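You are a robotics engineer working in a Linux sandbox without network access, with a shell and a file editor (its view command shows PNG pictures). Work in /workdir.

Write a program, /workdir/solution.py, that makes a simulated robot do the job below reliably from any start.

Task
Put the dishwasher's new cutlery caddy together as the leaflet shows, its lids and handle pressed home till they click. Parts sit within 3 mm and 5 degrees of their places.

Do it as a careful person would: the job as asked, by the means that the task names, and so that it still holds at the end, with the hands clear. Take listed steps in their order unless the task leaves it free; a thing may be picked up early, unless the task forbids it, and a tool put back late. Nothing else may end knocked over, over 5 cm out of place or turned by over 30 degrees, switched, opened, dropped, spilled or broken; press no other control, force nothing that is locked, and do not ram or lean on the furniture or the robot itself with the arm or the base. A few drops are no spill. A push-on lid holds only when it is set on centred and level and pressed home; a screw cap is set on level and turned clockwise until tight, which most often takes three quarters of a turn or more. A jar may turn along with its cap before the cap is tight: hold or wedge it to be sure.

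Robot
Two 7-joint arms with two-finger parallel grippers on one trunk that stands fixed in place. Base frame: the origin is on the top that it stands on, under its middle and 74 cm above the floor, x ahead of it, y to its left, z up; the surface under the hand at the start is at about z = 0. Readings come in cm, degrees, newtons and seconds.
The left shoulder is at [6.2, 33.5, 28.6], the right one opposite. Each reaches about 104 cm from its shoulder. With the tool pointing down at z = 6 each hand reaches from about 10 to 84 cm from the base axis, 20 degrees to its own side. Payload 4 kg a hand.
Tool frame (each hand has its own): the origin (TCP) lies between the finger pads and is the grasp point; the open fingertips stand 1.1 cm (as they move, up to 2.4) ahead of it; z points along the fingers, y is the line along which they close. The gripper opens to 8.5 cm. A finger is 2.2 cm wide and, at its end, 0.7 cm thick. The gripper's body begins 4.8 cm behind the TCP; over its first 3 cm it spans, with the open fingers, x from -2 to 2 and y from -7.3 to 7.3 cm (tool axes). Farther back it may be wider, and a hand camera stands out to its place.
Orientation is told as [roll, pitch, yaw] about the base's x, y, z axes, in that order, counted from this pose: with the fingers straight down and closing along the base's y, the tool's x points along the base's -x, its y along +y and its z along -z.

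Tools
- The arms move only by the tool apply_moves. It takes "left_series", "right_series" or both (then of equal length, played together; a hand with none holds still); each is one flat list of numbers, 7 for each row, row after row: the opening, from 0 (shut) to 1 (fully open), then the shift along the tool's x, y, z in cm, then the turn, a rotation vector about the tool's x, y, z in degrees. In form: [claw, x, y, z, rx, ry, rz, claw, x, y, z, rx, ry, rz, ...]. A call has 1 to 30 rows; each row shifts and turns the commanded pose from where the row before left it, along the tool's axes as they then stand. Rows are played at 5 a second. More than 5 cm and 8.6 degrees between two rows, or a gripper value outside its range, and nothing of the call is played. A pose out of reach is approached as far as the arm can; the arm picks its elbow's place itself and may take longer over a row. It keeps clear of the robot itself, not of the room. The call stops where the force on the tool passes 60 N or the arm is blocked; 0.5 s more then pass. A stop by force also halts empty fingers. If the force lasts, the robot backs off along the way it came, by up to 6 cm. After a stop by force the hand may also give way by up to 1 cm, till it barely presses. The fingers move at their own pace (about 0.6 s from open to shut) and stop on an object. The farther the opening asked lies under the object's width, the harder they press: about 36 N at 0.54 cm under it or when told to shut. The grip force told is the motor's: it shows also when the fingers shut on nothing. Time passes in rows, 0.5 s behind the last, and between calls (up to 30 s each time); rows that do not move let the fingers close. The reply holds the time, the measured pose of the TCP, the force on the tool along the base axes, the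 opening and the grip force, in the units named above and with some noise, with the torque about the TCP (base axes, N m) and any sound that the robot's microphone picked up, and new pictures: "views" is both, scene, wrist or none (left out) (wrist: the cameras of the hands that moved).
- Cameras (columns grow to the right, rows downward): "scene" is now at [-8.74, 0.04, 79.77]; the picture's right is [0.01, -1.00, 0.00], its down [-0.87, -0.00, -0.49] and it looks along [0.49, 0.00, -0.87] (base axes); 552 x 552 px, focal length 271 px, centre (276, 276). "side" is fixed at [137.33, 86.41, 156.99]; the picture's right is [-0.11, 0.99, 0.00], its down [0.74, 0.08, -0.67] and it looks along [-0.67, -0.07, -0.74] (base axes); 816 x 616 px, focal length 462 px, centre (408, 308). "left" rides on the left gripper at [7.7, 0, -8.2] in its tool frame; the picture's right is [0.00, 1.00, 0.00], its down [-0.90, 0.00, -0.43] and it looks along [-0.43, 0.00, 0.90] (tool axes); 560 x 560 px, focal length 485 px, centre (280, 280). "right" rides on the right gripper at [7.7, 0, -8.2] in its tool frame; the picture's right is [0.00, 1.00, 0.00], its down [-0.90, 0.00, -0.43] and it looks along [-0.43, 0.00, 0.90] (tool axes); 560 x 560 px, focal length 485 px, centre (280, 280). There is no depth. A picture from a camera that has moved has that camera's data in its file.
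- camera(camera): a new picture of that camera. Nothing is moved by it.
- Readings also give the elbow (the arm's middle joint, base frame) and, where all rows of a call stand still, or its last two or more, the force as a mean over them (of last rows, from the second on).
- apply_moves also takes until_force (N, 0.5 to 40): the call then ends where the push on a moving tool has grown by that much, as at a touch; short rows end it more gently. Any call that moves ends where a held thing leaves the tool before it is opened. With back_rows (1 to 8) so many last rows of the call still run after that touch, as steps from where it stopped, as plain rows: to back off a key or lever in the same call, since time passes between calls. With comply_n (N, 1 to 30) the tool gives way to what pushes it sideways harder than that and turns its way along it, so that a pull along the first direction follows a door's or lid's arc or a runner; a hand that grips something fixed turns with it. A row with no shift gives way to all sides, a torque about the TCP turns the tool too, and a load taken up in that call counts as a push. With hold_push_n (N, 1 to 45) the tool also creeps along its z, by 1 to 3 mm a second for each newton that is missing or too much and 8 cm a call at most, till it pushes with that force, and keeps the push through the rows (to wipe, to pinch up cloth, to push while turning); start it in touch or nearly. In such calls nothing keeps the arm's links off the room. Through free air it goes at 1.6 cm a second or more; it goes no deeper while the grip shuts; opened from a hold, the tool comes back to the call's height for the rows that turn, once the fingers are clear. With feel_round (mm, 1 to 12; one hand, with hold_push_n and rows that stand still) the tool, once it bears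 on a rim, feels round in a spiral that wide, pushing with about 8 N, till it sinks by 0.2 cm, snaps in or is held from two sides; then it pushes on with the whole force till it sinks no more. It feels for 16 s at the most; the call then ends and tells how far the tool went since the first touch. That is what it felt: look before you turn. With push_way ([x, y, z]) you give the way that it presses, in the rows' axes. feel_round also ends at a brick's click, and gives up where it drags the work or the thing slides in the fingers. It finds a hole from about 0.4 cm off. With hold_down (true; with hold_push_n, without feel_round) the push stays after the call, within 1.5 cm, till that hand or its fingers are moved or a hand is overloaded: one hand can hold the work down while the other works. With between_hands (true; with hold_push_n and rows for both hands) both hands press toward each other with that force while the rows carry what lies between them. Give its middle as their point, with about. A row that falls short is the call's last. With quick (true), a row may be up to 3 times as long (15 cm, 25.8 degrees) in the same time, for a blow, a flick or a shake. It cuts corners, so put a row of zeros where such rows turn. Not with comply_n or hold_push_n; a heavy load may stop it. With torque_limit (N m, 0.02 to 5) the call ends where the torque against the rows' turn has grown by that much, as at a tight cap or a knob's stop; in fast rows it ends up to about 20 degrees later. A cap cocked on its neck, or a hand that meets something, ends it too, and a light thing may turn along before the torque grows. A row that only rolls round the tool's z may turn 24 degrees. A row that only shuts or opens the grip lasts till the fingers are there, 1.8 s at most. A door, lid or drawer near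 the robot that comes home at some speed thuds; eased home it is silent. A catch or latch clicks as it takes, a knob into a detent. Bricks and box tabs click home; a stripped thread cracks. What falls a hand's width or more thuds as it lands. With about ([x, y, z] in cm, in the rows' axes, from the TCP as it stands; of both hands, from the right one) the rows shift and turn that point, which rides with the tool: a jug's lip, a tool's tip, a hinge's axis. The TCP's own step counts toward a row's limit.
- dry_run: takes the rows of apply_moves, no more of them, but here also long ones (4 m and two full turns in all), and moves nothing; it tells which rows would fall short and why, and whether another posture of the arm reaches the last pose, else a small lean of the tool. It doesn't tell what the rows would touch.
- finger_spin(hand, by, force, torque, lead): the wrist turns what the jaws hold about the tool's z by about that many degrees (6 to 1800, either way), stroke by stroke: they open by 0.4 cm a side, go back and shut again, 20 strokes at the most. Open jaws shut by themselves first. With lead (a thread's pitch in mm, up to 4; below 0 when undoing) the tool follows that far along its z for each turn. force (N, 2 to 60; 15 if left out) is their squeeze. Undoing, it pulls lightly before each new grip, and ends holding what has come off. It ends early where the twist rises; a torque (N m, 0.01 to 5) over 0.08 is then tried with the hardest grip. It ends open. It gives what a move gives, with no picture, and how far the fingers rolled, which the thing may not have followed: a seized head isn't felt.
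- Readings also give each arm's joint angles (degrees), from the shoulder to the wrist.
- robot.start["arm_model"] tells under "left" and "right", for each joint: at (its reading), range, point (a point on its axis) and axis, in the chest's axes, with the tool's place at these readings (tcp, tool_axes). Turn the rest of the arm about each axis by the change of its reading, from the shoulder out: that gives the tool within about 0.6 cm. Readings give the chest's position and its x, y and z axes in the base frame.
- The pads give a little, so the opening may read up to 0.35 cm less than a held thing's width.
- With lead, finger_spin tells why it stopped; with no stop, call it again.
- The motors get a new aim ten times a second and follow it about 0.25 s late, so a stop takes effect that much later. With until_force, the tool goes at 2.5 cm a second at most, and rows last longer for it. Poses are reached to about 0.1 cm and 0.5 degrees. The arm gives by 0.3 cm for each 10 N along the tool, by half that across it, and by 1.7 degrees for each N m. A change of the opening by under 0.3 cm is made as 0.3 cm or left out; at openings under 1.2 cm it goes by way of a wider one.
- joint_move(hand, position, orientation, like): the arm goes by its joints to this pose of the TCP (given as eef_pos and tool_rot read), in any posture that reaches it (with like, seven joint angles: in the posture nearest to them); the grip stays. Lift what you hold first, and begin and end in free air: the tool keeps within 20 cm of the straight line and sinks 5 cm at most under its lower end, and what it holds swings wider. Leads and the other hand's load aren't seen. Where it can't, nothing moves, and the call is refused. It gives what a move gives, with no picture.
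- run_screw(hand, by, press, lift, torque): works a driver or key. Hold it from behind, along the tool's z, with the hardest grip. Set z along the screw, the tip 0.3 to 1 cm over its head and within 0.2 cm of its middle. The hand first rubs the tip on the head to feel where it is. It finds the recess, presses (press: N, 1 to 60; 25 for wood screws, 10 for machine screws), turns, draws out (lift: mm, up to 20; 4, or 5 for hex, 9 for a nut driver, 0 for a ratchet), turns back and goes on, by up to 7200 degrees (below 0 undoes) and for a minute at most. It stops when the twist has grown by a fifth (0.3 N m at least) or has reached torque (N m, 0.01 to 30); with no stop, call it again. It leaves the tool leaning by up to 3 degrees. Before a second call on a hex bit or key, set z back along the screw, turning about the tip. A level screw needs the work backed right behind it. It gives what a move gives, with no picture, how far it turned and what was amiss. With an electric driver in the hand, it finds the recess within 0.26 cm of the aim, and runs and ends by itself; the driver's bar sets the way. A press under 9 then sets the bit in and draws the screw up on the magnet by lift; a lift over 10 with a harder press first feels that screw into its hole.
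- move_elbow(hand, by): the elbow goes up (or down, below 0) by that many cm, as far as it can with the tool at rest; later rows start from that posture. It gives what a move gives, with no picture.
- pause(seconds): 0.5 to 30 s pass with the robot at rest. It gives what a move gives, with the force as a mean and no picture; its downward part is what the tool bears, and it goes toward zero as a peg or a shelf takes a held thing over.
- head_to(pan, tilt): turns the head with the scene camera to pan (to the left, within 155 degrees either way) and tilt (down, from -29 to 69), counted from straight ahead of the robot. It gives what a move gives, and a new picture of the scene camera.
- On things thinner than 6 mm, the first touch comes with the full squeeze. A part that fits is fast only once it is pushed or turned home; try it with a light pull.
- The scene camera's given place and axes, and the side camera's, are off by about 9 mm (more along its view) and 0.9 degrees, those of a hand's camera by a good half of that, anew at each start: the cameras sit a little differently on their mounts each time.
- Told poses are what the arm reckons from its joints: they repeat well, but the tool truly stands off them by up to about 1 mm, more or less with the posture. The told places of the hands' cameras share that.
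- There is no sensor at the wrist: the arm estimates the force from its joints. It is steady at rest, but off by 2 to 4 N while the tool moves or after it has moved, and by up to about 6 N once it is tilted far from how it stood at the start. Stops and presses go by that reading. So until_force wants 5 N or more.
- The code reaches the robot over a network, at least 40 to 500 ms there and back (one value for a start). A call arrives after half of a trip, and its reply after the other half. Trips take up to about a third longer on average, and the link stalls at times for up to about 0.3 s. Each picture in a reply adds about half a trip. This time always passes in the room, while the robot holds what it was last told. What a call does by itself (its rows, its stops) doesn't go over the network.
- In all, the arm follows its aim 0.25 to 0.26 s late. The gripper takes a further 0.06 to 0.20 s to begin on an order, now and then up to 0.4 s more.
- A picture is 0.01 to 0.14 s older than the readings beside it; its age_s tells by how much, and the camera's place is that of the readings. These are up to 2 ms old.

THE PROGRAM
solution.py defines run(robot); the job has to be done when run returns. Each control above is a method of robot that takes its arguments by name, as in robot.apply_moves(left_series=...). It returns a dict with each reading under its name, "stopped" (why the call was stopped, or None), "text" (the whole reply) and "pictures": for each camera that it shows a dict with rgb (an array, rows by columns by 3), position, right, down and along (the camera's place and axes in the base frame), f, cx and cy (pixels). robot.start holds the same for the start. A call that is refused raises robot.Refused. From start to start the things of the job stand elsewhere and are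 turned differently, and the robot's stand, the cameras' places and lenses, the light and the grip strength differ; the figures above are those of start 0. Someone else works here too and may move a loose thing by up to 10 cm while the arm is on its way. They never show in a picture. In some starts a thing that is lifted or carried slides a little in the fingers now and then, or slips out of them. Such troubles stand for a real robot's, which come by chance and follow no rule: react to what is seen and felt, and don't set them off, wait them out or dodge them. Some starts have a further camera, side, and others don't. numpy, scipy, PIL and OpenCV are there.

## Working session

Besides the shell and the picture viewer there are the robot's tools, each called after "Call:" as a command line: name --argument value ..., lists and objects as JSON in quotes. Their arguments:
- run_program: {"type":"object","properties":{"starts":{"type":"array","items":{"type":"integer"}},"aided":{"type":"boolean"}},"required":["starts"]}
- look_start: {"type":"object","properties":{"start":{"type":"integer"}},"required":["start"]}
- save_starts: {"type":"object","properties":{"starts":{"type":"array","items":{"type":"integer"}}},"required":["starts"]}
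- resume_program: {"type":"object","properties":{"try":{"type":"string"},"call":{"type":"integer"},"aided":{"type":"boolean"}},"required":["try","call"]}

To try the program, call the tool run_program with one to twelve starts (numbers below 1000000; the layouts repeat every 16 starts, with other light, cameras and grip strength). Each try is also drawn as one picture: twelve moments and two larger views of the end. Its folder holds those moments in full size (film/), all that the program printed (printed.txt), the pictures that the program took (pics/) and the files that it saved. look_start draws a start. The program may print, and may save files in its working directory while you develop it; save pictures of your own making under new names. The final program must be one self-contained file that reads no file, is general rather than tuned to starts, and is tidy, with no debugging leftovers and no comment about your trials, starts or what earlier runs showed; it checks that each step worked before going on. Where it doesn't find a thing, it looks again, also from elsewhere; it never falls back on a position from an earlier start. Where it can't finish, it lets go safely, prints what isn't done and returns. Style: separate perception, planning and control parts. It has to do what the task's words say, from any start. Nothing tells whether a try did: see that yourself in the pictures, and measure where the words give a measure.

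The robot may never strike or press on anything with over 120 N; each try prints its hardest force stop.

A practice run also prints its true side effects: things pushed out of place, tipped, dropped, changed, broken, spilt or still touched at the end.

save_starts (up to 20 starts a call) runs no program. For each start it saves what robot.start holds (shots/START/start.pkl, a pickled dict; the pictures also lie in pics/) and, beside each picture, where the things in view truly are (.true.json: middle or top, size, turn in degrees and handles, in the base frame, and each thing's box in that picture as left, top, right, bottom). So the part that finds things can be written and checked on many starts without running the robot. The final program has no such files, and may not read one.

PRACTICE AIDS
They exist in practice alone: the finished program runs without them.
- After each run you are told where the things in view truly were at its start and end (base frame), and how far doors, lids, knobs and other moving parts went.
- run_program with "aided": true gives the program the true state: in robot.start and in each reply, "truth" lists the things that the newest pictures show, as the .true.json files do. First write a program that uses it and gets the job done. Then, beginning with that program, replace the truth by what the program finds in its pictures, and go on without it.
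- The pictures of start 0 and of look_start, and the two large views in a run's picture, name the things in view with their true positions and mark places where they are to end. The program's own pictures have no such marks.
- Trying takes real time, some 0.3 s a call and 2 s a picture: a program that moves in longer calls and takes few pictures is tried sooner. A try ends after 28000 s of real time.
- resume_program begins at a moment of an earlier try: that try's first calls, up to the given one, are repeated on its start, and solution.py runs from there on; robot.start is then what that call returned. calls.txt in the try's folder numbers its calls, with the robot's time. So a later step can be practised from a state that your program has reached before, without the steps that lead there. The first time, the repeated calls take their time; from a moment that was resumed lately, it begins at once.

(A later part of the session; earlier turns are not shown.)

View /workdir/w/moved050.png

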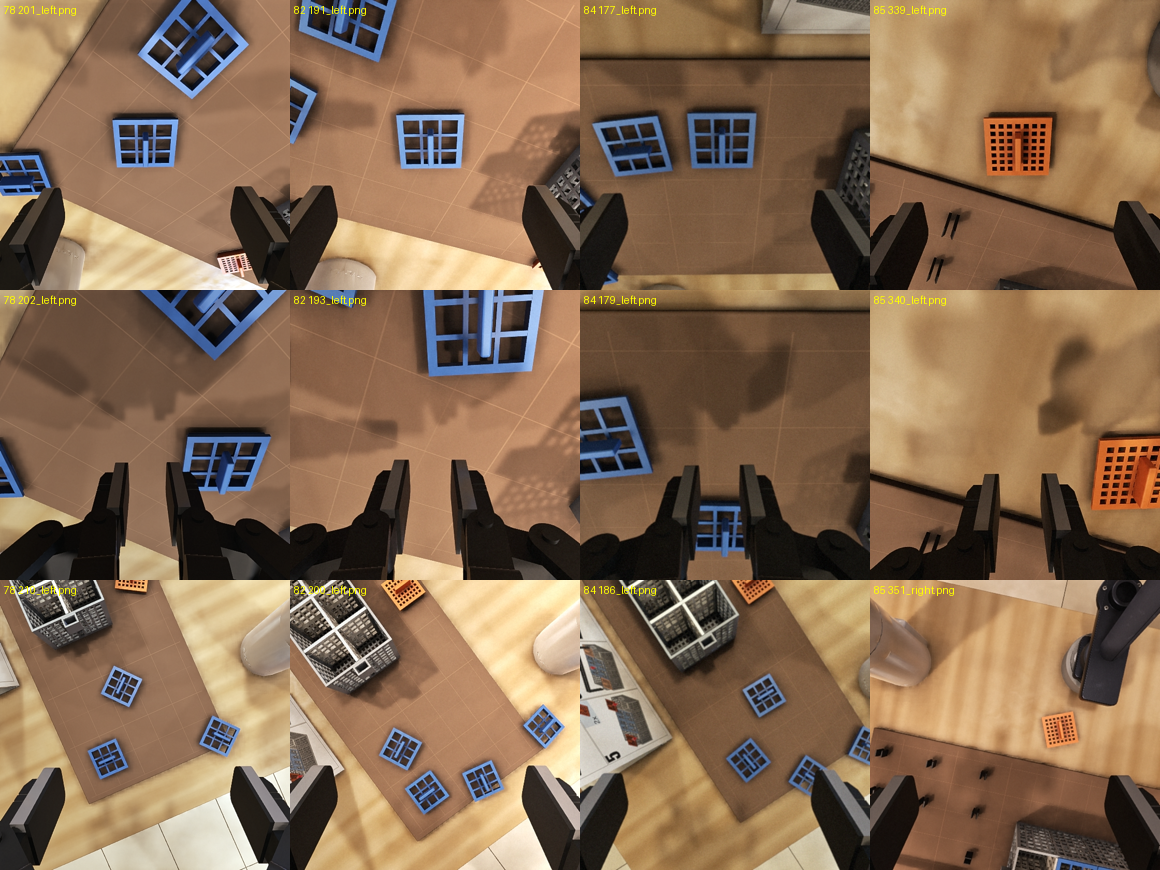

